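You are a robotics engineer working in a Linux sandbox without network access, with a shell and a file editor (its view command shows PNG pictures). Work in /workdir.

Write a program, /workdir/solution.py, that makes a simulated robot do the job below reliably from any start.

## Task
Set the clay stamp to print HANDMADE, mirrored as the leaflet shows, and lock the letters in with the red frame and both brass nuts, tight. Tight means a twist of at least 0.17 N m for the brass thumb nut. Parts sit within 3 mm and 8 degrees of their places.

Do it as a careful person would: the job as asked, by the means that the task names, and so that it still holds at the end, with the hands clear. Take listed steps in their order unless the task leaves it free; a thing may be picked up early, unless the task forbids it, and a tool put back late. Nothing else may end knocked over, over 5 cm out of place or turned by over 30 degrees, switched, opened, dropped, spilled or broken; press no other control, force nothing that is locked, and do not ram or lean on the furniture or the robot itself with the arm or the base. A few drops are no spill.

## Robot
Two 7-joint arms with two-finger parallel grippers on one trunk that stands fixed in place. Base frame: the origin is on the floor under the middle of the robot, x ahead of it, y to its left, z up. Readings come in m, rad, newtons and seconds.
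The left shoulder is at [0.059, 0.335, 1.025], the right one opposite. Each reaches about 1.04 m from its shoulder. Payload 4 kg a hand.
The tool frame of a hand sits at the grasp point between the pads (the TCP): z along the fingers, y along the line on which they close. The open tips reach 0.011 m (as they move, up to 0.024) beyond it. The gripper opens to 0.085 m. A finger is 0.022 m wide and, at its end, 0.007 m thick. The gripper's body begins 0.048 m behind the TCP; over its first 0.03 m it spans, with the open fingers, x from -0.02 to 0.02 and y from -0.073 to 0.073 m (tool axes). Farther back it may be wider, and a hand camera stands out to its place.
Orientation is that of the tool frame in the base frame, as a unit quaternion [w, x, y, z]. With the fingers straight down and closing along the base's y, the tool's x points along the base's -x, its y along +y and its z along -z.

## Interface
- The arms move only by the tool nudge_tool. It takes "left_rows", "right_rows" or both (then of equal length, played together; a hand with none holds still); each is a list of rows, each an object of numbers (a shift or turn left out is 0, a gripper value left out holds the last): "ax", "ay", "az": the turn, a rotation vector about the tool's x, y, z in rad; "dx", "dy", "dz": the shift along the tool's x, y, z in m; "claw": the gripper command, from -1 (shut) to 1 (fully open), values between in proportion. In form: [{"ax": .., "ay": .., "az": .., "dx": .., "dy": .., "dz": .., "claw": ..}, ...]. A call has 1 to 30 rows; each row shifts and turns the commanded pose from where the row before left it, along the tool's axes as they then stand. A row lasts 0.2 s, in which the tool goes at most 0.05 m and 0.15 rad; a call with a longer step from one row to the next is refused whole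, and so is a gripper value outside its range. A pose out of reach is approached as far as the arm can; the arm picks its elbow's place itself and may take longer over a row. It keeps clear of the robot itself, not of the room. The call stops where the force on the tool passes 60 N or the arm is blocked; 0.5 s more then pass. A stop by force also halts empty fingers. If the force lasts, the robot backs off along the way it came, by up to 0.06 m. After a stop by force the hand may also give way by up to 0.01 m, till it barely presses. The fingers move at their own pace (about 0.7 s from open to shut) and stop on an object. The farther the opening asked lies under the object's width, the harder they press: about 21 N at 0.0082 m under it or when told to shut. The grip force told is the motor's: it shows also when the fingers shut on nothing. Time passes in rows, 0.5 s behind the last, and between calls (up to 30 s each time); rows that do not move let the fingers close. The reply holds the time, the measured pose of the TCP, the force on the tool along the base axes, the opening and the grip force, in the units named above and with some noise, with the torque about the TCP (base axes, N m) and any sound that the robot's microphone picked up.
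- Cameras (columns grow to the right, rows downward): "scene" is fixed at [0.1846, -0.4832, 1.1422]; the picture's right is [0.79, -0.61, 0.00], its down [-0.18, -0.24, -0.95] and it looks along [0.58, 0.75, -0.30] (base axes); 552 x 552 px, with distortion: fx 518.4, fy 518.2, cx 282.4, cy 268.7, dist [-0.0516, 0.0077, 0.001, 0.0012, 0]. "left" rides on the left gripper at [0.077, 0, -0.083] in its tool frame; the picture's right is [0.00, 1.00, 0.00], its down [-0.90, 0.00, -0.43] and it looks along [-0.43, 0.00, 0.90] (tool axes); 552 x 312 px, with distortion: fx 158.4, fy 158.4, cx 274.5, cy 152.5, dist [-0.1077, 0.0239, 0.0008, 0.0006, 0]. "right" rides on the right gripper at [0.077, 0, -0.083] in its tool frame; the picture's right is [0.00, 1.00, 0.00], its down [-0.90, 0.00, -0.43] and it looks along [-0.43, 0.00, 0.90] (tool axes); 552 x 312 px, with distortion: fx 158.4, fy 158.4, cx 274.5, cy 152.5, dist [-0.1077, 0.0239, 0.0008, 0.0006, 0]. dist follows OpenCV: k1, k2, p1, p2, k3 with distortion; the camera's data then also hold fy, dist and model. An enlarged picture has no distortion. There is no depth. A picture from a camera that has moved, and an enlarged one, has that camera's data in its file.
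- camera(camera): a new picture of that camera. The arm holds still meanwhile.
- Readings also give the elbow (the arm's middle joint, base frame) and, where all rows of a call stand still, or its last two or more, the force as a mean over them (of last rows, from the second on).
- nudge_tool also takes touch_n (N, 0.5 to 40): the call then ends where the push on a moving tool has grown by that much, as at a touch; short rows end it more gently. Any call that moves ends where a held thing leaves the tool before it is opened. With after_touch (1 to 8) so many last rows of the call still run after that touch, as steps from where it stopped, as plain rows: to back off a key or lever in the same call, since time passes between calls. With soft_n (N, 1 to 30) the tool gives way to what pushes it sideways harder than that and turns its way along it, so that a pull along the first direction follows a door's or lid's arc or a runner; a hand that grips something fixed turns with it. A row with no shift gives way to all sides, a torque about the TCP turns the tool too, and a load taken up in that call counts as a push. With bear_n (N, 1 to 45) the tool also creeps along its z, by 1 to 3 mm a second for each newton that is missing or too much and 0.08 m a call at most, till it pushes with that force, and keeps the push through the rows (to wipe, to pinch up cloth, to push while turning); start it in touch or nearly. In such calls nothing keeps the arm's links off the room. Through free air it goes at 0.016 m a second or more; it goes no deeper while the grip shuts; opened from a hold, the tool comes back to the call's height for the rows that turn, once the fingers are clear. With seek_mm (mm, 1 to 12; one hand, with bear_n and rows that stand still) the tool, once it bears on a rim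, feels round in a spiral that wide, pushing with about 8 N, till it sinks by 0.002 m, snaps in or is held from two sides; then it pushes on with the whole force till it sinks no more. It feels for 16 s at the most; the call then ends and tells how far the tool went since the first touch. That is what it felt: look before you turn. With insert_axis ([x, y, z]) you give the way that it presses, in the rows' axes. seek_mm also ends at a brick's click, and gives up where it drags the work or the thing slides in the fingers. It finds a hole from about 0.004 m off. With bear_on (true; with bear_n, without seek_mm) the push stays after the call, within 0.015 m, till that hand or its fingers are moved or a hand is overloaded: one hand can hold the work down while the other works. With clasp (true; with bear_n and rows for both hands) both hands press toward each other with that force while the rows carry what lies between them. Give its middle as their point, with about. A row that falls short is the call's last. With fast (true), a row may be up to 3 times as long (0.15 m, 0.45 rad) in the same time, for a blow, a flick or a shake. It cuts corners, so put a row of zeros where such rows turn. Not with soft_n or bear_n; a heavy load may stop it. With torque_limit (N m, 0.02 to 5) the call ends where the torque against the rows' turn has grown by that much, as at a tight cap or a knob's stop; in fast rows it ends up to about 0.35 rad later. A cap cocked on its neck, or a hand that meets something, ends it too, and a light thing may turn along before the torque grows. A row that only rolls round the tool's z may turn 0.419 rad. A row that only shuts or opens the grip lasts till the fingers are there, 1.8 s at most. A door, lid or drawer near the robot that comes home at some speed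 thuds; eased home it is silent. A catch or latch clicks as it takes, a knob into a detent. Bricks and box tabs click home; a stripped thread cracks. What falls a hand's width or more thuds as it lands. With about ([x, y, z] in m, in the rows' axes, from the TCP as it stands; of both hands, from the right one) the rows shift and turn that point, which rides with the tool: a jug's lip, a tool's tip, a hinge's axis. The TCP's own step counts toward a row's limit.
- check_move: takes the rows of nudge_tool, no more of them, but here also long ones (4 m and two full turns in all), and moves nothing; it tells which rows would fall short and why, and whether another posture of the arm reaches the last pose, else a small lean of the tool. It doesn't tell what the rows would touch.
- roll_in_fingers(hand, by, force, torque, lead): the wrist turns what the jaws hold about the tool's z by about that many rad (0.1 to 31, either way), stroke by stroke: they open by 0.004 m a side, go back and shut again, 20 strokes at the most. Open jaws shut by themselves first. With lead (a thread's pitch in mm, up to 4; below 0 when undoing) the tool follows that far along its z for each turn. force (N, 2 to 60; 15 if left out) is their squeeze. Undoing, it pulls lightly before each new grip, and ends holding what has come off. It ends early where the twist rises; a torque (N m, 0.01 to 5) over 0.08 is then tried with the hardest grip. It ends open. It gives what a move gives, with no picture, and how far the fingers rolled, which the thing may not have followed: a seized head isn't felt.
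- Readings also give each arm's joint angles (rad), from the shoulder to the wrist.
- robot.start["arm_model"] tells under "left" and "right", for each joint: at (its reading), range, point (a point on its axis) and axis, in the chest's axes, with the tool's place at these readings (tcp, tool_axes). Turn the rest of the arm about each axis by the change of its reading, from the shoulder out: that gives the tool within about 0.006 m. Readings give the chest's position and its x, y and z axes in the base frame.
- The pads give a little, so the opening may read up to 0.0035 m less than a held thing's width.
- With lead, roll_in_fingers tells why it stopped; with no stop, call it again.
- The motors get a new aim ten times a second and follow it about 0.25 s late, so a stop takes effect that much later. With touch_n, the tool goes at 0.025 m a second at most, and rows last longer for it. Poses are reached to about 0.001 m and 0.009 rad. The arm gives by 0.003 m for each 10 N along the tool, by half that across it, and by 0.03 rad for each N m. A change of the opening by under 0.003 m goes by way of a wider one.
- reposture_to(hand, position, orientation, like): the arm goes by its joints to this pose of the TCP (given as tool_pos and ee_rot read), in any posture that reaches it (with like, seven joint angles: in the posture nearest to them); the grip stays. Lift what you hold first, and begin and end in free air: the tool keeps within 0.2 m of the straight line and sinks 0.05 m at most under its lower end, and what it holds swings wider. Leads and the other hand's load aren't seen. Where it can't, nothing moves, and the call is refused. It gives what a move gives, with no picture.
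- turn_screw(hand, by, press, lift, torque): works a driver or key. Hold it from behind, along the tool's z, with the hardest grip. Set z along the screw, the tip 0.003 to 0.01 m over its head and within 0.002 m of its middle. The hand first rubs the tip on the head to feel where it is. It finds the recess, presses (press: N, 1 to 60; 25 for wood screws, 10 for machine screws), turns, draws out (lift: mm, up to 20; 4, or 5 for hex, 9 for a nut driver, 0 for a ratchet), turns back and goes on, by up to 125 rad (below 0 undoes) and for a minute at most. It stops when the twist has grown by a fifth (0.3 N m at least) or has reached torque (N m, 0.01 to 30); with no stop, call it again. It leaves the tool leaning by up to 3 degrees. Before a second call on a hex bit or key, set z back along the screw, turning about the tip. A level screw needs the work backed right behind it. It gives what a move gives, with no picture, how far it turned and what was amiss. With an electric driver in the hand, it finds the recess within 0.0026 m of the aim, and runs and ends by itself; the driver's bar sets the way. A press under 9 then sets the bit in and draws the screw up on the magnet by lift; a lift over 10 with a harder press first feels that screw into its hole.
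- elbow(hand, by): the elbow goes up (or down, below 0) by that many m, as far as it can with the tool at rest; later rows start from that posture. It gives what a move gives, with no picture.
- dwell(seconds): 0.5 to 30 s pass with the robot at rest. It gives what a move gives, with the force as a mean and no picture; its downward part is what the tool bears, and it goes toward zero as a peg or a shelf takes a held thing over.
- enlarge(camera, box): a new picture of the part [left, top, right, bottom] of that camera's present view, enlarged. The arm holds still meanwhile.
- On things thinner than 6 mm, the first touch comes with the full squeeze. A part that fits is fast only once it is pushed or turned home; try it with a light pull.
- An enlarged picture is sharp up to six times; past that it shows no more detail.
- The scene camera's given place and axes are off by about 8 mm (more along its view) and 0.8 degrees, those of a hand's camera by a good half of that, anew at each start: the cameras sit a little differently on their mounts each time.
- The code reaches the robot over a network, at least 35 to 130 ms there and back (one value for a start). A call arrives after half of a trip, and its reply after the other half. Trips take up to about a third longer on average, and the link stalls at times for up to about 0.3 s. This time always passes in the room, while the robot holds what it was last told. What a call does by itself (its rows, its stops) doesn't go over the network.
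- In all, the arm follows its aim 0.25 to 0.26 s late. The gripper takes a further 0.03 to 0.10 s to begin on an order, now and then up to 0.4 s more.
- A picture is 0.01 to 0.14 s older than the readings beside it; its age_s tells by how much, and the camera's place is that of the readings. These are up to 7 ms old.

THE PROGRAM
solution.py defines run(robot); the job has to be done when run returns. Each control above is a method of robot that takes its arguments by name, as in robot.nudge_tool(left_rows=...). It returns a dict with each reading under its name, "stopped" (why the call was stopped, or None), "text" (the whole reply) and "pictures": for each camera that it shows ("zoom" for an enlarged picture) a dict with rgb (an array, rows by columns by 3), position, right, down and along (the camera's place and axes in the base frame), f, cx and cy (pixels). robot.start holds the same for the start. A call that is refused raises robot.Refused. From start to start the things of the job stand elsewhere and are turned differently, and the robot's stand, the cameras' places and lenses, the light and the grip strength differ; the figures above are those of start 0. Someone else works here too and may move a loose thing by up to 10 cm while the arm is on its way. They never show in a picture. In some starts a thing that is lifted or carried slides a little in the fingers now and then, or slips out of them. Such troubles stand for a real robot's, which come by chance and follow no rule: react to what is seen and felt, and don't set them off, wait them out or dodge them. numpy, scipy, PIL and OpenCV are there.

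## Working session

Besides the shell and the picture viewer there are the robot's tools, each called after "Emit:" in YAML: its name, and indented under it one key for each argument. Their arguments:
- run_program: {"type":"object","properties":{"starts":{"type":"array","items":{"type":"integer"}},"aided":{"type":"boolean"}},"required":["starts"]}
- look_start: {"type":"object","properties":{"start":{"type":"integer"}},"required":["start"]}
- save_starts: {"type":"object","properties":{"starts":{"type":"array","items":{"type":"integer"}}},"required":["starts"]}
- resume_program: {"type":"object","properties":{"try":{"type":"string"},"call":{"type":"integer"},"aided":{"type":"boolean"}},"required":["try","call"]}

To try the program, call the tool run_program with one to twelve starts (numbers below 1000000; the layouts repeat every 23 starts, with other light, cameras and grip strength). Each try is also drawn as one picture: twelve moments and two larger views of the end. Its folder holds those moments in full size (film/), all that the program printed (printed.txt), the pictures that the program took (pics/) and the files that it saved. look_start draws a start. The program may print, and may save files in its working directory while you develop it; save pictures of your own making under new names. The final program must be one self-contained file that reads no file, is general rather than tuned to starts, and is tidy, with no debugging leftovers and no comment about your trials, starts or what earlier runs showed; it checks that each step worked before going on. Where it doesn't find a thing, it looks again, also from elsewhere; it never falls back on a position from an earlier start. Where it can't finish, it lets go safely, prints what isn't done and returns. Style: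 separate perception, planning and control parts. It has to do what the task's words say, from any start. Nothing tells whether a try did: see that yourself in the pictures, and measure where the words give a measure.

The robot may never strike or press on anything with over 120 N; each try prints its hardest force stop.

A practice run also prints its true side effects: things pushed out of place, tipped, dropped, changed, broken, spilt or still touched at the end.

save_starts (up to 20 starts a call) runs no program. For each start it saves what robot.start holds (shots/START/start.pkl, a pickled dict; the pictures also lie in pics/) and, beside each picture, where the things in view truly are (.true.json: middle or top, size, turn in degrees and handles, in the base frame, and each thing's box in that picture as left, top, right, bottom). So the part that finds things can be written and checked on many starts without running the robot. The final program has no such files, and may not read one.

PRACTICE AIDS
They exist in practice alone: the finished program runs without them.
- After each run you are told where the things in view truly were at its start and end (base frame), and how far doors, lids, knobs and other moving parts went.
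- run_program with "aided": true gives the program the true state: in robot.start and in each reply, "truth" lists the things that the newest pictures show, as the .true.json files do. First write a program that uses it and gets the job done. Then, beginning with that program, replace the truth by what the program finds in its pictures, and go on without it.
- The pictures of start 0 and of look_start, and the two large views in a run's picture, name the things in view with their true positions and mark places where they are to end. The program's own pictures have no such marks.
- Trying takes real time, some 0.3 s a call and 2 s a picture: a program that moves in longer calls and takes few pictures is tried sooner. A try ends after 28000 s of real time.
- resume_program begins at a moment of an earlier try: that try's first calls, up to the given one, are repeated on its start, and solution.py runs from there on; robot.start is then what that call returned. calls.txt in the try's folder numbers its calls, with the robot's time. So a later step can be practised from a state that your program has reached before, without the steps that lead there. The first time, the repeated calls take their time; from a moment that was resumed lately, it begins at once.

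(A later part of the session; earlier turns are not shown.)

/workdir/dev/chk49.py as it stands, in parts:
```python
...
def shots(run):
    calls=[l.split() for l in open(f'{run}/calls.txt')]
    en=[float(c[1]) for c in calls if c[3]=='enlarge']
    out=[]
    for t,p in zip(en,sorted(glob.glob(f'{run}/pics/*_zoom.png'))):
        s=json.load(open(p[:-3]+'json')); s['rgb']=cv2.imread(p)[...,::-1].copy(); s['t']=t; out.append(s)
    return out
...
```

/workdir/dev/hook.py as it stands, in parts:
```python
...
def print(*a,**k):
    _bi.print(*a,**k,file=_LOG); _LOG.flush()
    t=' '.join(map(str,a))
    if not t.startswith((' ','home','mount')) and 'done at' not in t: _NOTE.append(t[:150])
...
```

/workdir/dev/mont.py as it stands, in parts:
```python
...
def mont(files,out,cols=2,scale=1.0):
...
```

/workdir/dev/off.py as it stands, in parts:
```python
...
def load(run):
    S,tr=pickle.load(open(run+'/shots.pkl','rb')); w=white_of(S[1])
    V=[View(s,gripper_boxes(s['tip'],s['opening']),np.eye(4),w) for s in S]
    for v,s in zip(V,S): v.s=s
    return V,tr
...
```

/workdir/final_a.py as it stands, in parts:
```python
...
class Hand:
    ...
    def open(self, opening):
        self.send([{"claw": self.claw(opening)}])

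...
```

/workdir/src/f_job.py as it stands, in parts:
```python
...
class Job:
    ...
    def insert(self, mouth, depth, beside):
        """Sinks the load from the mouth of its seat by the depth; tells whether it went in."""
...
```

Emit:
run_program:
  starts: [103,100,101,102,104,105,106,107]
  aided: true

```text
start 103: the program ran to its end; ended at 986 s after 639 calls; force stops 0; side effects: bs frame on the floor; picture: runs/042_start103/film.png
truly, at the start (base frame, m): type holder middle [0.747, 0.116, 0.755], turned -96.0 degrees; letter h block middle [0.575, 0.018, 0.76], turned -92.0 degrees; letter a block middle [0.58, 0.067, 0.76], turned -99.0 degrees; letter n block middle [0.644, 0.112, 0.76], turned -93.0 degrees; letter d block middle [0.567, -0.082, 0.76], turned 89.0 degrees; letter m block middle [0.631, -0.037, 0.76], turned -97.0 degrees; letter a block middle [0.627, -0.087, 0.76], turned -90.0 degrees; letter d block middle [0.639, 0.063, 0.76], turned 82.0 degrees; letter e block middle [0.571, -0.032, 0.76], turned -98.0 degrees; clamp frame middle [0.857, 0.082, 0.756], turned -89.0 degrees; brass thumb nut middle [0.734, 0.307, 0.746], turned -111.0 degrees; brass thumb nut middle [0.739, -0.108, 0.746], turned -73.0 degrees; letter t block middle [0.584, 0.117, 0.76], turned -100.0 degrees; brush carton middle [0.64, -0.218, 0.749], turned -2.0 degrees; brown mailer left inner wall middle [0.647, -0.314, 0.741], turned to 0.0 degrees (shut 90.0, open 0.0); letter k block middle [0.635, 0.013, 0.76], turned -91.0 degrees
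truly, at the end (base frame, m): type holder middle [0.743, 0.117, 0.755], turned -96.0 degrees; letter h block middle [0.737, 0.051, 0.763], turned -95.0 degrees; letter a block middle [0.746, 0.145, 0.763], turned -96.0 degrees; letter n block middle [0.74, 0.088, 0.763], turned -96.0 degrees; letter d block middle [0.743, 0.107, 0.763], turned -96.0 degrees; letter m block middle [0.744, 0.126, 0.763], turned -96.0 degrees; letter a block middle [0.738, 0.07, 0.763], turned -96.0 degrees; letter d block middle [0.748, 0.164, 0.763], turned -96.0 degrees; letter e block middle [0.75, 0.183, 0.763], turned -95.0 degrees; clamp frame middle [0.416, 0.204, 0.021], turned 95.0 degrees; brass thumb nut middle [0.734, 0.307, 0.746], turned -111.0 degrees; brass thumb nut middle [0.739, -0.108, 0.746], turned -73.0 degrees; letter t block middle [0.584, 0.117, 0.76], turned -100.0 degrees; type tray middle [0.605, 0.015, 0.745], turned -95.0 degrees; letter k block middle [0.57, -0.018, 0.76], turned -53.0 degrees; frame rest middle [0.857, 0.082, 0.747], turned -89.0 degrees
truly, parts that move: brown mailer left inner wall turns from 90 (shut) to 0 (open) degrees: 0 at the start, 0 to 0 on the way, 0 at the end
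#0 k1 f0.44 frame [0.711, 0.031, 0.756] yaw -51.0 tilt 3  | #1 k2 f0.81 frame [0.707, 0.085, 0.755] yaw -89.0 tilt 3  | #2 k2 f0.98 frame [0.715, 0.101, 0.752] yaw -96.0 tilt 29  | recover2: the fingers did not close on the part | recover2: the fingers did not close on the part | recover2: a move was cut short (stopped in row 6 (left hand): the arm was blocked (upper arm on something outside); the commanded pose is now the meas | recover2: the frame is nowhere to be seen | FAILED frame [0.416, 0.204, 0.021] yaw 95.0 tilt 90 type holder:3mm/0/0 a:3mm/0/0 n:4mm/0/0 m:3mm/1/0 a:4mm/0/0 d:3mm/0/0 e:3mm/2/0 k:72mm/38/0 elbow 0.5757

start 100: the program ran to its end; ended at 1171 s after 808 calls; force stops 1, the hardest at 66 N; side effects: none; picture: runs/042_start100/film.png
truly, at the start (base frame, m): type holder middle [0.753, 0.129, 0.755], turned -84.0 degrees; letter h block middle [0.581, 0.125, 0.76], turned -85.0 degrees; letter a block middle [0.579, 0.175, 0.76], turned -92.0 degrees; letter n block middle [0.638, 0.227, 0.76], turned -86.0 degrees; letter d block middle [0.584, 0.025, 0.76], turned 96.0 degrees; letter m block middle [0.642, 0.077, 0.76], turned -90.0 degrees; letter a block middle [0.644, 0.027, 0.76], turned -83.0 degrees; letter d block middle [0.639, 0.177, 0.76], turned 89.0 degrees; letter e block middle [0.582, 0.075, 0.76], turned -91.0 degrees; clamp frame middle [0.837, 0.201, 0.756], turned -91.0 degrees; brass thumb nut middle [0.674, 0.304, 0.746], turned -99.0 degrees; brass thumb nut middle [0.737, -0.082, 0.746], turned -103.0 degrees; brush carton middle [0.64, -0.218, 0.749], turned -2.0 degrees; letter t block middle [0.578, 0.225, 0.76], turned -93.0 degrees; letter k block middle [0.641, 0.127, 0.76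], turned -84.0 degrees; type tray middle [0.611, 0.126, 0.745], turned -88.0 degrees
truly, at the end (base frame, m): type holder middle [0.753, 0.129, 0.755], turned -84.0 degrees; letter h block middle [0.727, 0.059, 0.757], turned -93.0 degrees; letter a block middle [0.75, 0.158, 0.763], turned -84.0 degrees; letter n block middle [0.756, 0.1, 0.763], turned -84.0 degrees; letter d block middle [0.754, 0.117, 0.764], turned -84.0 degrees; letter m block middle [0.752, 0.135, 0.764], turned -84.0 degrees; letter a block middle [0.735, 0.08, 0.763], turned -84.0 degrees; letter d block middle [0.748, 0.177, 0.763], turned -84.0 degrees; letter e block middle [0.746, 0.195, 0.763], turned -84.0 degrees; clamp frame middle [0.564, 0.087, 0.753], turned 2.0 degrees; brass thumb nut middle [0.674, 0.304, 0.746], turned -99.0 degrees; brass thumb nut middle [0.737, -0.082, 0.746], turned -103.0 degrees; letter k block middle [0.643, 0.127, 0.76], turned -84.0 degrees; type tray middle [0.613, 0.126, 0.745], turned -88.0 degrees; letter t block middle [0.579, 0.224, 0.76], turned -93.0 degrees; frame rest middle [0.84, 0.201, 0.747], turned -89.0 degrees
truly, parts that move: brown mailer left inner wall turns from 90 (shut) to 0 (open) degrees: 0 at the start, 0 to 0 on the way, 0 at the end
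#0 k1 f0.29 frame [0.781, 0.174, 0.756] yaw -85.0 tilt 1  | recover0: a move was cut short (stopped in row 3 (left hand): the held thing left the tool; the commanded pose is now the measured one) | #1 k2 f0.97 frame [0.723, 0.119, 0.752] yaw -85.0 tilt 28  | #2 k2 f0.76 frame [0.7, 0.104, 0.754] yaw -74.0 tilt 3  | #3 k1 f0.30 frame [0.779, 0.176, 0.752] yaw -85.0 tilt 29  | recover3: the part has slid in the fingers | recover3: a move was cut short (stopped in row 4 (left hand): the force on the tool passed its limit at 66 N (the readings are from after the stop); t | recover3: the holder is nowhere to be seen | recover3: the holder is nowhere to be seen | FAILED frame [0.564, 0.087, 0.753] yaw 2.0 tilt 0 h:33mm/9/136 d:2mm/0/11 m:3mm/1/18 a:22mm/1/90 frame rest:3mm/2/0 elbow 0.4937

start 101: the program ran to its end; ended at 1107 s after 751 calls; force stops 0; side effects: none; picture: runs/042_start101/film.png
truly, at the start (base frame, m): type holder middle [0.751, 0.113, 0.755], turned -82.0 degrees; letter h block middle [0.57, 0.107, 0.76], turned -85.0 degrees; letter a block middle [0.568, 0.157, 0.76], turned -92.0 degrees; letter n block middle [0.626, 0.209, 0.76], turned -86.0 degrees; letter d block middle [0.574, 0.007, 0.76], turned 96.0 degrees; letter m block middle [0.632, 0.059, 0.76], turned -90.0 degrees; letter a block middle [0.634, 0.009, 0.76], turned -83.0 degrees; letter d block middle [0.628, 0.159, 0.76], turned 89.0 degrees; letter e block middle [0.572, 0.057, 0.76], turned -91.0 degrees; clamp frame middle [0.854, 0.105, 0.756], turned -82.0 degrees; brass thumb nut middle [0.65, 0.291, 0.746], turned -103.0 degrees; brass thumb nut middle [0.72, -0.122, 0.746], turned -68.0 degrees; letter t block middle [0.567, 0.207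, 0.76], turned -93.0 degrees; brush carton middle [0.64, -0.218, 0.749], turned -2.0 degrees; letter k block middle [0.63, 0.109, 0.76], turned -84.0 degrees; type tray middle [0.6, 0.108, 0.745], turned -88.0 degrees
truly, at the end (base frame, m): type holder middle [0.751, 0.113, 0.755], turned -82.0 degrees; letter h block middle [0.761, 0.047, 0.763], turned -81.0 degrees; letter a block middle [0.747, 0.141, 0.763], turned -82.0 degrees; letter n block middle [0.755, 0.084, 0.763], turned -82.0 degrees; letter d block middle [0.753, 0.104, 0.763], turned -81.0 degrees; letter m block middle [0.75, 0.122, 0.763], turned -81.0 degrees; letter a block middle [0.758, 0.066, 0.763], turned -81.0 degrees; letter d block middle [0.744, 0.16, 0.763], turned -82.0 degrees; letter e block middle [0.741, 0.179, 0.763], turned -81.0 degrees; clamp frame middle [0.702, 0.101, 0.742], turned -84.0 degrees; brass thumb nut middle [0.65, 0.291, 0.746], turned -103.0 degrees; brass thumb nut middle [0.72, -0.122, 0.746], turned -68.0 degrees; letter k block middle [0.629, 0.109, 0.76], turned -84.0 degrees; type tray middle [0.6, 0.108, 0.745], turned -88.0 degrees; letter t block middle [0.566, 0.207, 0.76], turned -93.0 degrees; frame rest middle [0.864, 0.106, 0.747], turned -89.0 degrees
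#0 k1 f0.17 frame [0.805, 0.09, 0.742] yaw -83.0 tilt 0 frame rest:10mm/7/0 | #1 k2 f0.89 frame [0.702, 0.1, 0.755] yaw -72.0 tilt 3 frame rest:10mm/7/0 | #2 k2 f0.77 frame [0.697, 0.099, 0.76] yaw -65.0 tilt 14 frame rest:10mm/7/0 | #3 k1 f0.57 frame [0.693, 0.084, 0.78] yaw -36.0 tilt 1 frame rest:10mm/7/0 | #4 k2 f0.83 frame [0.702, 0.101, 0.742] yaw -84.0 tilt 0 frame rest:10mm/7/0 | recover4: the fingers met something on the way down | recover4: the fingers met something on the way down | recover4: the fingers did not close on the part | recover4: there is no way to grip the frame | FAILED frame [0.702, 0.101, 0.742] yaw -84.0 tilt 0 frame rest:10mm/7/0 elbow 0.4829

start 102: the program ran to its end; ended at 1060 s after 769 calls; force stops 0; side effects: none; picture: runs/042_start102/film.png
truly, at the start (base frame, m): type holder middle [0.738, 0.138, 0.755], turned -84.0 degrees; letter h block middle [0.571, 0.107, 0.76], turned -84.0 degrees; letter a block middle [0.568, 0.157, 0.76], turned -91.0 degrees; letter n block middle [0.626, 0.21, 0.76], turned -85.0 degrees; letter d block middle [0.575, 0.007, 0.76], turned 97.0 degrees; letter m block middle [0.633, 0.06, 0.76], turned -89.0 degrees; letter a block middle [0.635, 0.01, 0.76], turned -82.0 degrees; letter d block middle [0.628, 0.16, 0.76], turned 90.0 degrees; letter e block middle [0.573, 0.057, 0.76], turned -90.0 degrees; clamp frame middle [0.856, 0.139, 0.756], turned -104.0 degrees; brass thumb nut middle [0.754, 0.309, 0.746], turned -108.0 degrees; brass thumb nut middle [0.7, -0.105, 0.746], turned -117.0 degrees; brush carton middle [0.64, -0.218, 0.749], turned -2.0 degrees; letter t block middle [0.566, 0.207, 0.76], turned -92.0 degrees; brown mailer left inner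 wall middle [0.647, -0.314, 0.741], turned to 0.0 degrees (shut 90.0, open 0.0); brown mailer left wall top middle [0.647, -0.343, 0.741], turned to 0.0 degrees (shut 90.0, open 0.0)
truly, at the end (base frame, m): type holder middle [0.738, 0.138, 0.755], turned -83.0 degrees; letter h block middle [0.745, 0.072, 0.763], turned -83.0 degrees; letter a block middle [0.735, 0.166, 0.763], turned -83.0 degrees; letter n block middle [0.741, 0.109, 0.763], turned -83.0 degrees; letter d block middle [0.739, 0.128, 0.763], turned -83.0 degrees; letter m block middle [0.737, 0.147, 0.763], turned -83.0 degrees; letter a block middle [0.743, 0.091, 0.763], turned -83.0 degrees; letter d block middle [0.733, 0.185, 0.763], turned -83.0 degrees; letter e block middle [0.73, 0.203, 0.763], turned -83.0 degrees; clamp frame middle [0.738, 0.138, 0.756], turned 97.0 degrees; brass thumb nut middle [0.754, 0.309, 0.746], turned -108.0 degrees; brass thumb nut middle [0.7, -0.105, 0.746], turned -117.0 degrees; letter k block middle [0.624, 0.106, 0.76], turned -77.0 degrees; type tray middle [0.601, 0.108, 0.745], turned -87.0 degrees; frame rest middle [0.867, 0.138, 0.747], turned -97.0 degrees; letter t block middle [0.566, 0.207, 0.76], turned -92.0 degrees
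truly, parts that move: brown mailer left inner wall turns from 90 (shut) to 0 (open) degrees: 0 at the start, 0 to 0 on the way, 0 at the end; brown mailer left wall top turns from 90 (shut) to 0 (open) degrees: 0 at the start, 0 to 0 on the way, 0 at the end
#0 k1 f0.53 frame [0.695, 0.089, 0.755] yaw -66.0 tilt 3  | #1 k2 f0.78 frame [0.693, 0.117, 0.755] yaw -78.0 tilt 3  | #2 k2 f0.67 frame [0.673, 0.104, 0.754] yaw -65.0 tilt 3 k:7mm/6/0 | tidied frame [0.558, 0.057, 0.753] yaw -177.0 tilt 0 k:7mm/6/0 | #3 k1 f0.32 frame [0.811, 0.119, 0.749] yaw 82.0 tilt 19 k:7mm/6/0 frame rest:11mm/7/0 | tidied frame [0.56, 0.056, 0.753] yaw -177.0 tilt 0 k:7mm/6/0 frame rest:11mm/7/0 | #4 k2 f0.67 frame [0.682, 0.116, 0.761] yaw 120.0 tilt 6 k:7mm/6/0 frame rest:11mm/7/0 | tidied frame [0.558, 0.056, 0.753] yaw -177.0 tilt 0 k:7mm/6/0 frame rest:11mm/7/0 elbow 0.5281

start 104: the program ran to its end; ended at 1143 s after 826 calls; force stops 0; side effects: none; picture: runs/042_start104/film.png
truly, at the start (base frame, m): type holder middle [0.734, 0.116, 0.755], turned -87.0 degrees; letter h block middle [0.564, 0.133, 0.76], turned -91.0 degrees; letter a block middle [0.567, 0.183, 0.76], turned -98.0 degrees; letter n block middle [0.631, 0.229, 0.76], turned -92.0 degrees; letter d block middle [0.557, 0.033, 0.76], turned 90.0 degrees; letter m block middle [0.62, 0.079, 0.76], turned -96.0 degrees; letter a block middle [0.617, 0.029, 0.76], turned -89.0 degrees; letter d block middle [0.627, 0.179, 0.76], turned 83.0 degrees; letter e block middle [0.561, 0.083, 0.76], turned -97.0 degrees; clamp frame middle [0.824, 0.11, 0.756], turned -96.0 degrees; brass thumb nut middle [0.745, 0.317, 0.746], turned -93.0 degrees; brass thumb nut middle [0.815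, -0.052, 0.746], turned -84.0 degrees; brush carton middle [0.64, -0.218, 0.749], turned -2.0 degrees; letter t block middle [0.571, 0.233, 0.76], turned -99.0 degrees; letter k block middle [0.624, 0.129, 0.76], turned -90.0 degrees; type tray middle [0.594, 0.131, 0.745], turned -94.0 degrees
truly, at the end (base frame, m): type holder middle [0.734, 0.116, 0.755], turned -87.0 degrees; letter h block middle [0.737, 0.05, 0.763], turned -87.0 degrees; letter a block middle [0.733, 0.145, 0.763], turned -88.0 degrees; letter n block middle [0.735, 0.088, 0.763], turned -87.0 degrees; letter d block middle [0.734, 0.107, 0.763], turned -87.0 degrees; letter m block middle [0.734, 0.126, 0.763], turned -87.0 degrees; letter a block middle [0.736, 0.069, 0.763], turned -87.0 degrees; letter d block middle [0.732, 0.164, 0.763], turned -88.0 degrees; letter e block middle [0.731, 0.183, 0.763], turned -87.0 degrees; clamp frame middle [0.734, 0.116, 0.756], turned -87.0 degrees; brass thumb nut middle [0.745, 0.317, 0.746], turned -93.0 degrees; brass thumb nut middle [0.815, -0.052, 0.746], turned -84.0 degrees; letter k block middle [0.625, 0.128, 0.76], turned -89.0 degrees; frame rest middle [0.824, 0.11, 0.747], turned -96.0 degrees; type tray middle [0.594, 0.131, 0.745], turned -94.0 degrees; letter t block middle [0.571, 0.233, 0.76], turned -99.0 degrees
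#0 k1 f0.42 frame [0.682, 0.099, 0.76] yaw -71.0 tilt 17  | #1 k2 f0.71 frame [0.657, 0.103, 0.753] yaw -67.0 tilt 4 k:27mm/7/0 | tidied frame [0.548, 0.1, 0.753] yaw -9.0 tilt 0  | #2 k2 f0.85 frame [0.694, 0.111, 0.755] yaw -86.0 tilt 3  | #3 k1 f0.17 frame [0.771, 0.105, 0.756] yaw -88.0 tilt 0  | #4 k2 f0.97 frame [0.717, 0.114, 0.769] yaw -85.0 tilt 59  elbow 0.5205

start 105: the program ran to its end; ended at 1258 s after 836 calls; force stops 0; side effects: none; picture: runs/042_start105/film.png
truly, at the start (base frame, m): type holder middle [0.759, 0.132, 0.755], turned -92.0 degrees; letter h block middle [0.571, 0.118, 0.76], turned -94.0 degrees; letter a block middle [0.577, 0.167, 0.76], turned -101.0 degrees; letter n block middle [0.642, 0.21, 0.76], turned -95.0 degrees; letter d block middle [0.559, 0.018, 0.76], turned 87.0 degrees; letter m block middle [0.625, 0.061, 0.76], turned -99.0 degrees; letter a block middle [0.619, 0.011, 0.76], turned -92.0 degrees; letter d block middle [0.636, 0.16, 0.76], turned 80.0 degrees; letter e block middle [0.565, 0.068, 0.76], turned -100.0 degrees; clamp frame middle [0.837, 0.053, 0.756], turned -91.0 degrees; brass thumb nut middle [0.635, 0.3, 0.746], turned -121.0 degrees; brass thumb nut middle [0.724, -0.048, 0.746], turned -96.0 degrees; letter t block middle [0.582, 0.217, 0.76], turned -102.0 degrees; brush carton middle [0.64, -0.218, 0.749], turned -2.0 degrees; letter k block middle [0.63, 0.111, 0.76], turned -93.0 degrees; type tray middle [0.601, 0.114, 0.745], turned -97.0 degrees
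truly, at the end (base frame, m): type holder middle [0.759, 0.132, 0.755], turned -92.0 degrees; letter h block middle [0.756, 0.065, 0.763], turned -93.0 degrees; letter a block middle [0.76, 0.161, 0.763], turned -92.0 degrees; letter n block middle [0.757, 0.103, 0.763], turned -93.0 degrees; letter d block middle [0.758, 0.123, 0.763], turned -91.0 degrees; letter m block middle [0.76, 0.142, 0.763], turned -93.0 degrees; letter a block middle [0.757, 0.085, 0.763], turned -92.0 degrees; letter d block middle [0.761, 0.18, 0.763], turned -93.0 degrees; letter e block middle [0.762, 0.198, 0.763], turned -92.0 degrees; clamp frame middle [0.765, 0.132, 0.771], turned -94.0 degrees; brass thumb nut middle [0.635, 0.3, 0.746], turned -121.0 degrees; brass thumb nut middle [0.724, -0.048, 0.746], turned -96.0 degrees; letter k block middle [0.629, 0.11, 0.76], turned -93.0 degrees; frame rest middle [0.837, 0.053, 0.747], turned -91.0 degrees; type tray middle [0.601, 0.114, 0.745], turned -97.0 degrees; letter t block middle [0.582, 0.217, 0.76], turned -102.0 degrees
#0 k1 f0.16 frame [0.803, 0.059, 0.756] yaw -101.0 tilt 1  | #1 k2 f0.89 frame [0.71, 0.119, 0.755] yaw -84.0 tilt 2  | #2 k2 f0.90 frame [0.718, 0.119, 0.755] yaw -85.0 tilt 3  | #3 k1 f0.52 frame [0.705, 0.072, 0.755] yaw -52.0 tilt 2  | #4 k2 f0.92 frame [0.725, 0.129, 0.751] yaw -92.0 tilt 25  | frame: a move was cut short (stopped in row 4 (left hand): the held thing left the tool; the commanded pose is now the measured one) | frame: a move was cut short (stopped in row 4 (left hand): the held thing left the tool; the commanded pose is now the measured one) | frame: there is no way to grip the frame | frame: there is no way to grip the frame elbow 0.4608

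start 106: the program ran to its end; ended at 855 s after 608 calls; force stops 2, the hardest at 66 N; side effects: none; picture: runs/042_start106/film.png
truly, at the start (base frame, m): type holder middle [0.74, 0.081, 0.755], turned -93.0 degrees; letter h block middle [0.563, 0.147, 0.76], turned -84.0 degrees; letter a block middle [0.561, 0.197, 0.76], turned -91.0 degrees; letter n block middle [0.619, 0.25, 0.76], turned -85.0 degrees; letter d block middle [0.568, 0.048, 0.76], turned 97.0 degrees; letter m block middle [0.626, 0.1, 0.76], turned -89.0 degrees; letter a block middle [0.628, 0.05, 0.76], turned -82.0 degrees; letter d block middle [0.621, 0.2, 0.76], turned 90.0 degrees; letter e block middle [0.566, 0.097, 0.76], turned -90.0 degrees; clamp frame middle [0.85, 0.139, 0.756], turned -109.0 degrees; brass thumb nut middle [0.757, 0.294, 0.746], turned -94.0 degrees; brass thumb nut middle [0.665, -0.096, 0.746], turned -124.0 degrees; letter t block middle [0.559, 0.247, 0.76], turned -92.0 degrees; letter k block middle [0.623, 0.15, 0.76], turned -83.0 degrees; type tray middle [0.593, 0.149, 0.745], turned -87.0 degrees; brush carton middle [0.64, -0.218, 0.749], turned -2.0 degrees
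truly, at the end (base frame, m): type holder middle [0.74, 0.081, 0.755], turned -93.0 degrees; letter h block middle [0.737, 0.015, 0.763], turned -93.0 degrees; letter a block middle [0.742, 0.11, 0.763], turned -93.0 degrees; letter n block middle [0.739, 0.053, 0.763], turned -93.0 degrees; letter d block middle [0.74, 0.072, 0.763], turned -93.0 degrees; letter m block middle [0.741, 0.091, 0.763], turned -93.0 degrees; letter a block middle [0.738, 0.034, 0.763], turned -93.0 degrees; letter d block middle [0.743, 0.129, 0.763], turned -93.0 degrees; letter e block middle [0.744, 0.147, 0.763], turned -93.0 degrees; clamp frame middle [0.711, 0.082, 0.753], turned -93.0 degrees; brass thumb nut middle [0.757, 0.294, 0.746], turned -94.0 degrees; brass thumb nut middle [0.665, -0.096, 0.746], turned -124.0 degrees; letter k block middle [0.623, 0.15, 0.76], turned -83.0 degrees; type tray middle [0.593, 0.149, 0.745], turned -87.0 degrees; letter t block middle [0.559, 0.247, 0.76], turned -92.0 degrees; frame rest middle [0.85, 0.139, 0.747], turned -109.0 degrees
#0 k1 f0.28 frame [0.781, 0.139, 0.756] yaw -83.0 tilt 0  | #1 k2 f0.72 frame [0.678, 0.088, 0.78] yaw -63.0 tilt 1  | #2 k2 f0.97 frame [0.71, 0.083, 0.752] yaw -93.0 tilt 29  | recover2: the fingers did not close on the part | recover2: the fingers did not close on the part | recover2: a move was cut short (stopped in row 3 (left hand): the force on the tool passed its limit at 64 N (the readings are from after the stop); t | recover2: a move was cut short (stopped in row 5 (left hand): the force on the tool passed its limit at 66 N (the readings are from after the stop); t | FAILED frame [0.711, 0.082, 0.753] yaw -93.0 tilt 30  elbow 0.5143

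start 107: the program ran to its end; ended at 1305 s after 859 calls; force stops 1, the hardest at 69 N; side effects: none; picture: runs/042_start107/film.png
truly, at the start (base frame, m): type holder middle [0.751, 0.127, 0.755], turned -89.0 degrees; letter h block middle [0.573, 0.105, 0.76], turned -85.0 degrees; letter a block middle [0.571, 0.155, 0.76], turned -92.0 degrees; letter n block middle [0.629, 0.207, 0.76], turned -86.0 degrees; letter d block middle [0.577, 0.005, 0.76], turned 96.0 degrees; letter m block middle [0.635, 0.057, 0.76], turned -90.0 degrees; letter a block middle [0.637, 0.007, 0.76], turned -83.0 degrees; letter d block middle [0.631, 0.157, 0.76], turned 89.0 degrees; letter e block middle [0.575, 0.055, 0.76], turned -91.0 degrees; clamp frame middle [0.837, 0.142, 0.756], turned -97.0 degrees; brass thumb nut middle [0.609, 0.286, 0.746], turned -95.0 degrees; brass thumb nut middle [0.666, -0.076, 0.746], turned -124.0 degrees; brush carton middle [0.64, -0.218, 0.749], turned -2.0 degrees; letter t block middle [0.569, 0.205, 0.76], turned -93.0 degrees; letter k block middle [0.633, 0.107, 0.76], turned -84.0 degrees; type tray middle [0.603, 0.106, 0.745], turned -88.0 degrees
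truly, at the end (base frame, m): type holder middle [0.742, 0.125, 0.755], turned -93.0 degrees; letter h block middle [0.738, 0.059, 0.763], turned -93.0 degrees; letter a block middle [0.743, 0.154, 0.763], turned -93.0 degrees; letter n block middle [0.74, 0.097, 0.763], turned -94.0 degrees; letter d block middle [0.741, 0.116, 0.763], turned -94.0 degrees; letter m block middle [0.742, 0.135, 0.763], turned -93.0 degrees; letter a block middle [0.739, 0.078, 0.763], turned -94.0 degrees; letter d block middle [0.744, 0.173, 0.763], turned -93.0 degrees; letter e block middle [0.746, 0.192, 0.763], turned -93.0 degrees; clamp frame middle [0.742, 0.126, 0.756], turned 87.0 degrees; brass thumb nut middle [0.609, 0.286, 0.746], turned -95.0 degrees; brass thumb nut middle [0.666, -0.076, 0.746], turned -124.0 degrees; letter k block middle [0.633, 0.107, 0.76], turned -84.0 degrees; type tray middle [0.603, 0.106, 0.745], turned -88.0 degrees; frame rest middle [0.837, 0.142, 0.747], turned -97.0 degrees; letter t block middle [0.569, 0.205, 0.76], turned -93.0 degrees
#0 k1 f0.42 frame [0.714, 0.109, 0.771] yaw -58.0 tilt 28  | #1 k2 f0.93 frame [0.734, 0.121, 0.768] yaw -92.0 tilt 58  | recover1: the fingers met something on the way down | recover1: a move was cut short (stopped in row 5 (left hand): the force on the tool passed its limit at 69 N (the readings are from after the stop); t | #2 k2 f0.83 frame [0.701, 0.109, 0.755] yaw 100.0 tilt 2 e:3mm/0/12 | #3 k1 f0.59 frame [0.68, 0.102, 0.768] yaw 139.0 tilt 11 e:3mm/0/12 k:15mm/2/0 | tidied frame [0.558, 0.067, 0.753] yaw 175.0 tilt 0 e:3mm/0/12 | #4 k2 f0.83 frame [0.693, 0.11, 0.755] yaw 104.0 tilt 3 e:3mm/0/12 | frame: the frame would not go over the letters elbow 0.5254
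```

```bash
cd /workdir; for s in 103 106; do echo "=== $s"; sed -n '/^#2/,$p' runs/042_start$s/log.txt | grep -v '^   \[' | cut -c1-330 | head -40; done
```

```text
=== 103
#2 k2 f0.98 frame [0.715, 0.101, 0.752] yaw -96.0 tilt 29 
home [0.19  0.082 0.047 1.682 0.    1.374 1.426] 659.1 None
  frame [0.7465 0.1131 0.7613] [  3.5   -6.33 -95.91] 6.42 0.43 273
  frame [0.7155 0.1011 0.7494] [ 22.04 -24.57 -94.07] 29.32 0.95 596
  rail [-96.4  35.   11.3] [ 0.55672245 -0.02110542  0.75059241]
recover2: the fingers did not close on the part
home [ 0.098  0.087 -0.045  1.677 -0.002  1.379  1.433] 709.6 None
  frame [0.7377 0.1059 0.7218] [ 19.06 -22.25 -94.15] 26.04 0.41 260
  frame [0.7132 0.1015 0.7486] [ 20.12 -22.61 -94.16] 26.89 0.97 623
  rail [ 83.9  34.9 -14.9] [ 0.55672245 -0.02110542  0.75059241]
   tuck [0.2716 0.0639 1.2753] [0.3123 0.1489 1.3069] 748.9 None
recover2: the fingers did not close on the part
home [ 0.213  0.086  0.079  1.682 -0.007  1.379  1.435] 778.6 None
  frame [0.7361 0.1322 0.7196] [ 16.22 -17.84 -94.49] 21.43 0.39 250
  frame [0.7097 0.1028 0.7483] [ 19.19 -21.54 -93.8 ] 25.66 0.96 618
  rail [-95.6  35.2  -1.3] [ 0.55672245 -0.02110542  0.75059241]
  slide [ 3.24 -1.86  1.23] 11.2 0.92 0.0112
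  frame [ 0.5542 -0.0249  0.7105] [-36.76  65.13  17.96] 74.42 0.06 36
   tuck [0.3541 0.4453 1.3026] [0.3067 0.2989 1.3636] 853.0 None
   tuck [0.407  0.4449 1.2356] [0.4025 0.4401 1.2374] 884.3 None
recover2: a move was cut short (stopped in row 6 (left hand): the arm was blocked (upper arm on something outside); the commanded pose is now the measured one)
home [ 0.093  0.086 -0.051  1.679  0.002  1.379  1.433] 899.4 None
  frame [0.7526 0.0893 0.7542] [  5.42  -3.94 -95.55] 5.95 0.2 123
recover2: the frame is nowhere to be seen
FAILED frame [0.416, 0.204, 0.021] yaw 95.0 tilt 90 type holder:3mm/0/0 a:3mm/0/0 n:4mm/0/0 m:3mm/1/0 a:4mm/0/0 d:3mm/0/0 e:3mm/2/0 k:72mm/38/0
=== 106
#2 k2 f0.97 frame [0.71, 0.083, 0.752] yaw -93.0 tilt 29 
home [ 0.124  0.084 -0.019  1.682  0.002  1.374  1.426] 697.1 None
  frame [0.7369 0.0802 0.7671] [ 32.46 -33.32 -88.85] 41.72 0.33 202
  frame [0.7108 0.0824 0.7492] [ 23.71 -24.8  -90.7 ] 30.72 0.9 572
  rail [-93.1  -0.2   9.7] [0.54988029 0.10670744 0.75054891]
recover2: the fingers did not close on the part
home [ 0.127  0.084 -0.023  1.679  0.005  1.379  1.422] 746.8 None
  frame [0.7291 0.0718 0.7919] [ 79.49 -81.13 -66.55] 103.83 0.44 238
  frame [0.7114 0.0815 0.7494] [ 24.23 -25.34 -90.68] 31.39 0.9 566
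  rail [86.8  0.2 -8.9] [0.54988029 0.10670744 0.75054891]
recover2: the fingers did not close on the part
home [ 0.145  0.082  0.005  1.682 -0.002  1.374  1.429] 806.7 None
  frame [0.7147 0.0694 0.4733] [ 70.28 -66.42 -77.84] 86.98 0.76 499
recover2: a move was cut short (stopped in row 3 (left hand): the force on the tool passed its limit at 64 N (the readings are from after the stop); the commanded pose is now the measured one)
home [ 0.178  0.082  0.037  1.684 -0.003  1.374  1.426] 836.0 None
  frame [0.7235 0.1078 0.5402] [ 77.35 -62.73 -83.94] 87.85 0.77 503
recover2: a move was cut short (stopped in row 5 (left hand): the force on the tool passed its limit at 66 N (the readings are from after the stop); the commanded pose is now the measured one)
FAILED frame [0.711, 0.082, 0.753] yaw -93.0 tilt 30 
```

```bash
cd /workdir && echo == 100; sed -n '/^#3/,$p' runs/042_start100/log.txt | grep -v '^   \[' | cut -c1-300 | head -30; echo == 101;  sed -n '/^#4/,$p' runs/042_start101/log.txt | grep -v '^   \[' | cut -c1-200 | head -30; echo == 107;  sed -n '/^#1/,/^#2/p' runs/042_start107/log.txt | grep -v '^   \[' | cut -c1-300 | head -30; echo == 105;  sed -n '/^recover4/,$p' runs/042_start105/log.txt | grep -v '^   \[' | cut -c1-200 | head -30
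```

```text
== 100
#3 k1 f0.30 frame [0.779, 0.176, 0.752] yaw -85.0 tilt 29 
home [ 0.162  0.08   0.019  1.684 -0.002  1.374  1.424] 883.9 None
  frame [0.7487 0.1736 0.7649] [  6.92  -0.25 -84.07] 6.32 0.36 193
  frame [0.7777 0.1758 0.7496] [-24.12  22.28 -82.24] 30.01 0.95 608
  rail [-84.4  19.7  -0. ] [0.56733408 0.08423677 0.75101627]
  slide [3.62 1.81 0.37] 1.4 0.97 0.0111
recover3: the part has slid in the fingers
home [ 0.031  0.087 -0.119  1.677  0.007  1.377  1.417] 942.4 None
  frame [0.7791 0.1561 0.4205] [-72.52  59.85 -69.8 ] 86.47 0.77 502
recover3: a move was cut short (stopped in row 4 (left hand): the force on the tool passed its limit at 66 N (the readings are from after the stop); the commanded pose is now the measured one)
home [0.169 0.08  0.026 1.686 0.002 1.372 1.428] 970.4 None
  frame [0.7543 0.1706 0.7628] [-27.38  24.42 -81.6 ] 33.55 0.36 205
  frame [0.782  0.173  0.7481] [-20.83  19.2  -82.47] 25.89 0.97 627
  rail [-84.1  19.7   1.1] [0.56733408 0.08423677 0.75101627]
  slide [2.29 0.71 0.78] -13.1 0.94 0.0113
   tuck [ 0.1467 -0.0237  1.2364] [0.246  0.0829 1.311 ] 1015.2 None
  frame [0.5643 0.0868 0.7512] [0.62 0.31 2.28] 0.69 0.99 566
  row 0.38 0.88 217 [-0.    1.61  0.  ] 21.0
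   tuck [0.441  0.4667 1.1473] [0.4337 0.3721 1.2121] 1027.9 None
recover3: the holder is nowhere to be seen
home [0.15  0.084 0.005 1.681 0.003 1.377 1.426] 1086.8 None
  frame [0.7532 0.1289 0.753 ] [  0.     0.   -84.48] 0.0 0.0 0
  frame [0.5644 0.0869 0.7513] [  -0.56    0.29 -177.72] 0.41 0.99 578
  row 0.4 0.89 221 [-0.    0.96  0.  ] 10.2
   tuck [0.2484 0.4418 1.3841] [0.2515 0.414  1.3905] 1159.8 None
recover3: the holder is nowhere to be seen
FAILED frame [0.564, 0.087, 0.753] yaw 2.0 tilt 0 h:33mm/9/136 d:2mm/0/11 m:3mm/1/18 a:22mm/1/90 frame rest:3mm/2/0
== 101
#4 k2 f0.83 frame [0.702, 0.101, 0.742] yaw -84.0 tilt 0 frame rest:10mm/7/0
home [ 0.131  0.086 -0.014  1.681  0.002  1.375  1.426] 965.5 None
  frame [0.7199 0.1176 0.754 ] [ 80.48 -71.53 -61.54] 100.11 0.45 218
  frame [0.7012 0.1006 0.7395] [  0.18   0.27 -84.3 ] 0.29 0.99 641
  rail [-84.3  20.    0. ] [0.55646947 0.0570365  0.75088631]
recover4: the fingers met something on the way down
home [ 0.091  0.082 -0.052  1.682  0.     1.374  1.428] 1006.5 None
  frame [0.7115 0.1497 0.7265] [ 54.5  -57.32 -66.1 ] 73.86 0.47 226
  frame [0.7011 0.1009 0.7395] [  0.09   0.4  -84.3 ] 0.38 0.98 635
  rail [-84.3  35.    1.5] [0.55646947 0.0570365  0.75088631]
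recover4: the fingers met something on the way down
home [ 0.054  0.089 -0.099  1.677  0.012  1.377  1.414] 1050.1 None
  frame [0.701  0.1011 0.7425] [ 127.06 -114.91  -11.03] 168.89 0.93 428
  frame [0.7012 0.1007 0.7491] [ 133.23 -120.6    -1.01] 179.29 0.91 588
  rail [-84.3   0.   27. ] [0.55646947 0.0570365  0.75088631]
recover4: the fingers did not close on the part
home [ 0.136  0.082 -0.009  1.682  0.002  1.375  1.421] 1086.2 None
  frame [0.6962 0.1264 0.7335] [-13.61  11.77 -83.61] 16.42 0.83 365
  frame [0.7011 0.1005 0.7396] [  0.26   0.14 -84.3 ] 0.27 0.99 601
recover4: there is no way to grip the frame
FAILED frame [0.702, 0.101, 0.742] yaw -84.0 tilt 0 frame rest:10mm/7/0
== 107
#1 k2 f0.93 frame [0.734, 0.121, 0.768] yaw -92.0 tilt 58 
home [0.148 0.08  0.005 1.686 0.    1.372 1.428] 500.0 None
  frame [0.7576 0.114  0.7638] [  3.85   4.88 -92.08] 5.57 0.33 203
  frame [0.7359 0.1219 0.7656] [ 48.07 -44.18 -85.16] 58.69 0.92 583
  rail [-98.2  -7.2  56.9] [0.55967771 0.06411062 0.75088786]
recover1: the fingers met something on the way down
home [ 0.084  0.084 -0.063  1.681  0.003  1.374  1.422] 563.9 None
  frame [0.7442 0.0775 0.5856] [ 72.84 -66.66 -76.59] 88.97 0.51 335
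recover1: a move was cut short (stopped in row 5 (left hand): the force on the tool passed its limit at 69 N (the readings are from after the stop); the commanded pose is now the measured one)
home [ 0.178  0.082  0.044  1.682 -0.007  1.377  1.435] 592.1 None
  frame [0.7463 0.1196 0.7907] [ 85.14 -80.23 -68.84] 105.95 0.38 215
  frame [0.7365 0.1211 0.7658] [ 47.95 -43.94 -85.46] 58.42 0.92 578
  rail [ 82.1   6.9 -53.6] [0.55967771 0.06411062 0.75088786]
  slide [-0.75  0.4   0.41] 96.7 0.94 0.0098
  frame [0.5608 0.0642 0.7512] [-0.03  0.57  2.37] 0.57 1.0 605
  row 0.68 0.92 226 [-0.   -0.03  0.  ] 1.2
  grasp [2.4 2.5 0. ]
  slide [-0.76  0.25 -0.97] -0.9 0.99 0.0418
recover1: done at 681 s
  frame [0.5605 0.0645 0.751 ] [-0.03  0.16  2.32] 0.17 0.99 599
  row 0.66 0.94 234 [-0.   -0.08  0.  ] 0.5
  grasp [ 2.3  2.5 -0. ]
   tuck [0.4468 0.441  1.1457] [0.4449 0.3453 1.1932] 697.0 None
  slide [-0.86  0.29 -0.93] -1.0 0.96 0.0422
#2 k2 f0.83 frame [0.701, 0.109, 0.755] yaw 100.0 tilt 2 e:3mm/0/12
== 105
recover4: done at 1095 s
  frame [0.5508 0.0806 0.7511] [ 0.77  0.48 -6.75] 0.9 1.0 499
  row 0.81 0.91 224 [0.   0.06 0.  ] 4.1
  grasp [-6.7 10.  -0. ]
  slide [-0.01 -0.07 -1.15] -6.3 0.99 0.0421
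frame: a move was cut short (stopped in row 4 (left hand): the held thing left the tool; the commanded pose is now the measured one)
home [ 0.086  0.086 -0.065  1.679  0.007  1.379  1.419] 1137.3 None
  frame [0.7587 0.1325 0.769 ] [  0.     0.   -92.27] 0.0 0.0 1
  frame [0.5729 0.0755 0.751 ] [ 0.43  0.52 -6.95] 0.67 0.99 498
  row 0.75 0.94 233 [-0. -0.  0.] 3.6
  grasp [-6.9 10.  -0. ]
  slide [-0.15 -0.12 -0.91] -4.3 0.99 0.0418
frame: a move was cut short (stopped in row 4 (left hand): the held thing left the tool; the commanded pose is now the measured one)
home [ 0.101  0.087 -0.042  1.677  0.     1.381  1.426] 1203.1 None
  frame [0.7631 0.1317 0.7686] [-38.91  42.18 -86.28] 51.61 0.87 545
  frame [0.763  0.1318 0.7684] [-39.06  42.13 -86.35] 51.65 0.9 581
frame: there is no way to grip the frame
home [ 0.182  0.079  0.044  1.686 -0.003  1.372  1.433] 1234.3 None
  frame [0.7628 0.1319 0.7687] [-39.01  42.17 -86.32] 51.65 0.86 534
  frame [0.7631 0.1315 0.7687] [-38.86  42.4  -86.21] 51.73 0.9 583
frame: there is no way to grip the frame
```

```bash
cd /workdir && sed -n '/778.6/,/884.3/p' runs/042_start103/log.txt | cut -c1-150; cat dev/mont.py; ls runs/042_start103/film; awk '$2>800 && $2<845' runs/042_start103/calls.txt | cut -c1-160
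```

```text
home [ 0.213  0.086  0.079  1.682 -0.007  1.379  1.435] 778.6 None
   [108 inspect_frame 784.3]
   [109 inspect_frame 786.0]
  frame [0.7361 0.1322 0.7196] [ 16.22 -17.84 -94.49] 21.43 0.39 250
   [110 wide_view 792.8]
   [111 inspect_frame 795.7]
   [112 inspect_frame 797.3]
  frame [0.7097 0.1028 0.7483] [ 19.19 -21.54 -93.8 ] 25.66 0.96 618
  rail [-95.6  35.2  -1.3] [ 0.55672245 -0.02110542  0.75059241]
   [113 measure_held 815.8]
  slide [ 3.24 -1.86  1.23] 11.2 0.92 0.0112
   [114 inspect_frame 832.4]
   [115 inspect_frame 834.0]
  frame [ 0.5542 -0.0249  0.7105] [-36.76  65.13  17.96] 74.42 0.06 36
   [116 wide_view 841.9]
   [117 wide_view 847.1]
   tuck [0.3541 0.4453 1.3026] [0.3067 0.2989 1.3636] 853.0 None
   [118 wide_view 855.8]
   [119 wide_view 861.8]
   [120 wide_view 868.1]
   [121 wide_view 874.1]
   [122 wide_view 880.2]
   tuck [0.407  0.4449 1.2356] [0.4025 0.4401 1.2374] 884.3 None
import sys,cv2,numpy as np
def mont(files,out,cols=2,scale=1.0):
    ims=[cv2.imread(f) if isinstance(f,str) else f for f in files]
    ims=[cv2.resize(i,None,fx=scale,fy=scale,interpolation=cv2.INTER_CUBIC if scale>1 else cv2.INTER_AREA) for i in ims]
    h=max(i.shape[0] for i in ims); w=max(i.shape[1] for i in ims)
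    rows=(len(ims)+cols-1)//cols
    M=np.zeros((rows*h,cols*w,3),np.uint8)
    for k,i in enumerate(ims):
        M[k//cols*h:k//cols*h+i.shape[0],k%cols*w:k%cols*w+i.shape[1]]=i
    cv2.imwrite(out,M)
if __name__=='__main__':
    mont(sys.argv[4:],sys.argv[1],int(sys.argv[2]),float(sys.argv[3]))
00_0s.png
01_39s.png
02_78s.png
03_115s.png
04_160s.png
05_225s.png
06_347s.png
07_486s.png
08_636s.png
09_749s.png
10_886s.png
11_986s.png
553 807.8 s nudge_tool
554 809.3 s nudge_tool
555 810.9 s nudge_tool
556 813.5 s nudge_tool
557 814.8 s nudge_tool
558 815.8 s nudge_tool
559 815.9 s enlarge
560 817.6 s nudge_tool
561 819.2 s nudge_tool
562 820.9 s nudge_tool
563 823.4 s nudge_tool
564 827.7 s nudge_tool
565 828.7 s nudge_tool
566 830.2 s nudge_tool
567 832.4 s nudge_tool
568 832.4 s enlarge
569 834.0 s nudge_tool
570 834.0 s enlarge
571 840.4 s nudge_tool
572 841.9 s nudge_tool
573 842.0 s enlarge
```

```bash
cd /workdir && cat > dev/show.py <<'EOF'
import sys,pickle,cv2; sys.path.insert(0,'/workdir/dev')
from mont import mont
S=pickle.load(open(f'/workdir/runs/{sys.argv[1]}/shots.pkl','rb'))
mont([cv2.imdecode(S[int(i)]['rgb'],1)[...,::-1] for i in sys.argv[2:]],'/tmp/show.png',2,1.0)
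for i in sys.argv[2:]:
    t=S[int(i)].get('truth') or []; t=t if isinstance(t,list) else t.get('things')
    print(i,[(x['name'],x['centre'],x['yaw'],x['tilt']) for x in t if x['name']=='clamp frame'])
EOF
python3 dev/show.py 042_start103 111 113 114 116
```

```text
111 [('clamp frame', [0.709, 0.103, 0.751], -96.0, 25)]
113 [('clamp frame', [0.706, 0.103, 0.751], -95.0, 22)]
114 [('clamp frame', [0.416, 0.204, 0.021], 95.0, 90)]
116 [('clamp frame', [0.416, 0.204, 0.021], 95.0, 90)]
```

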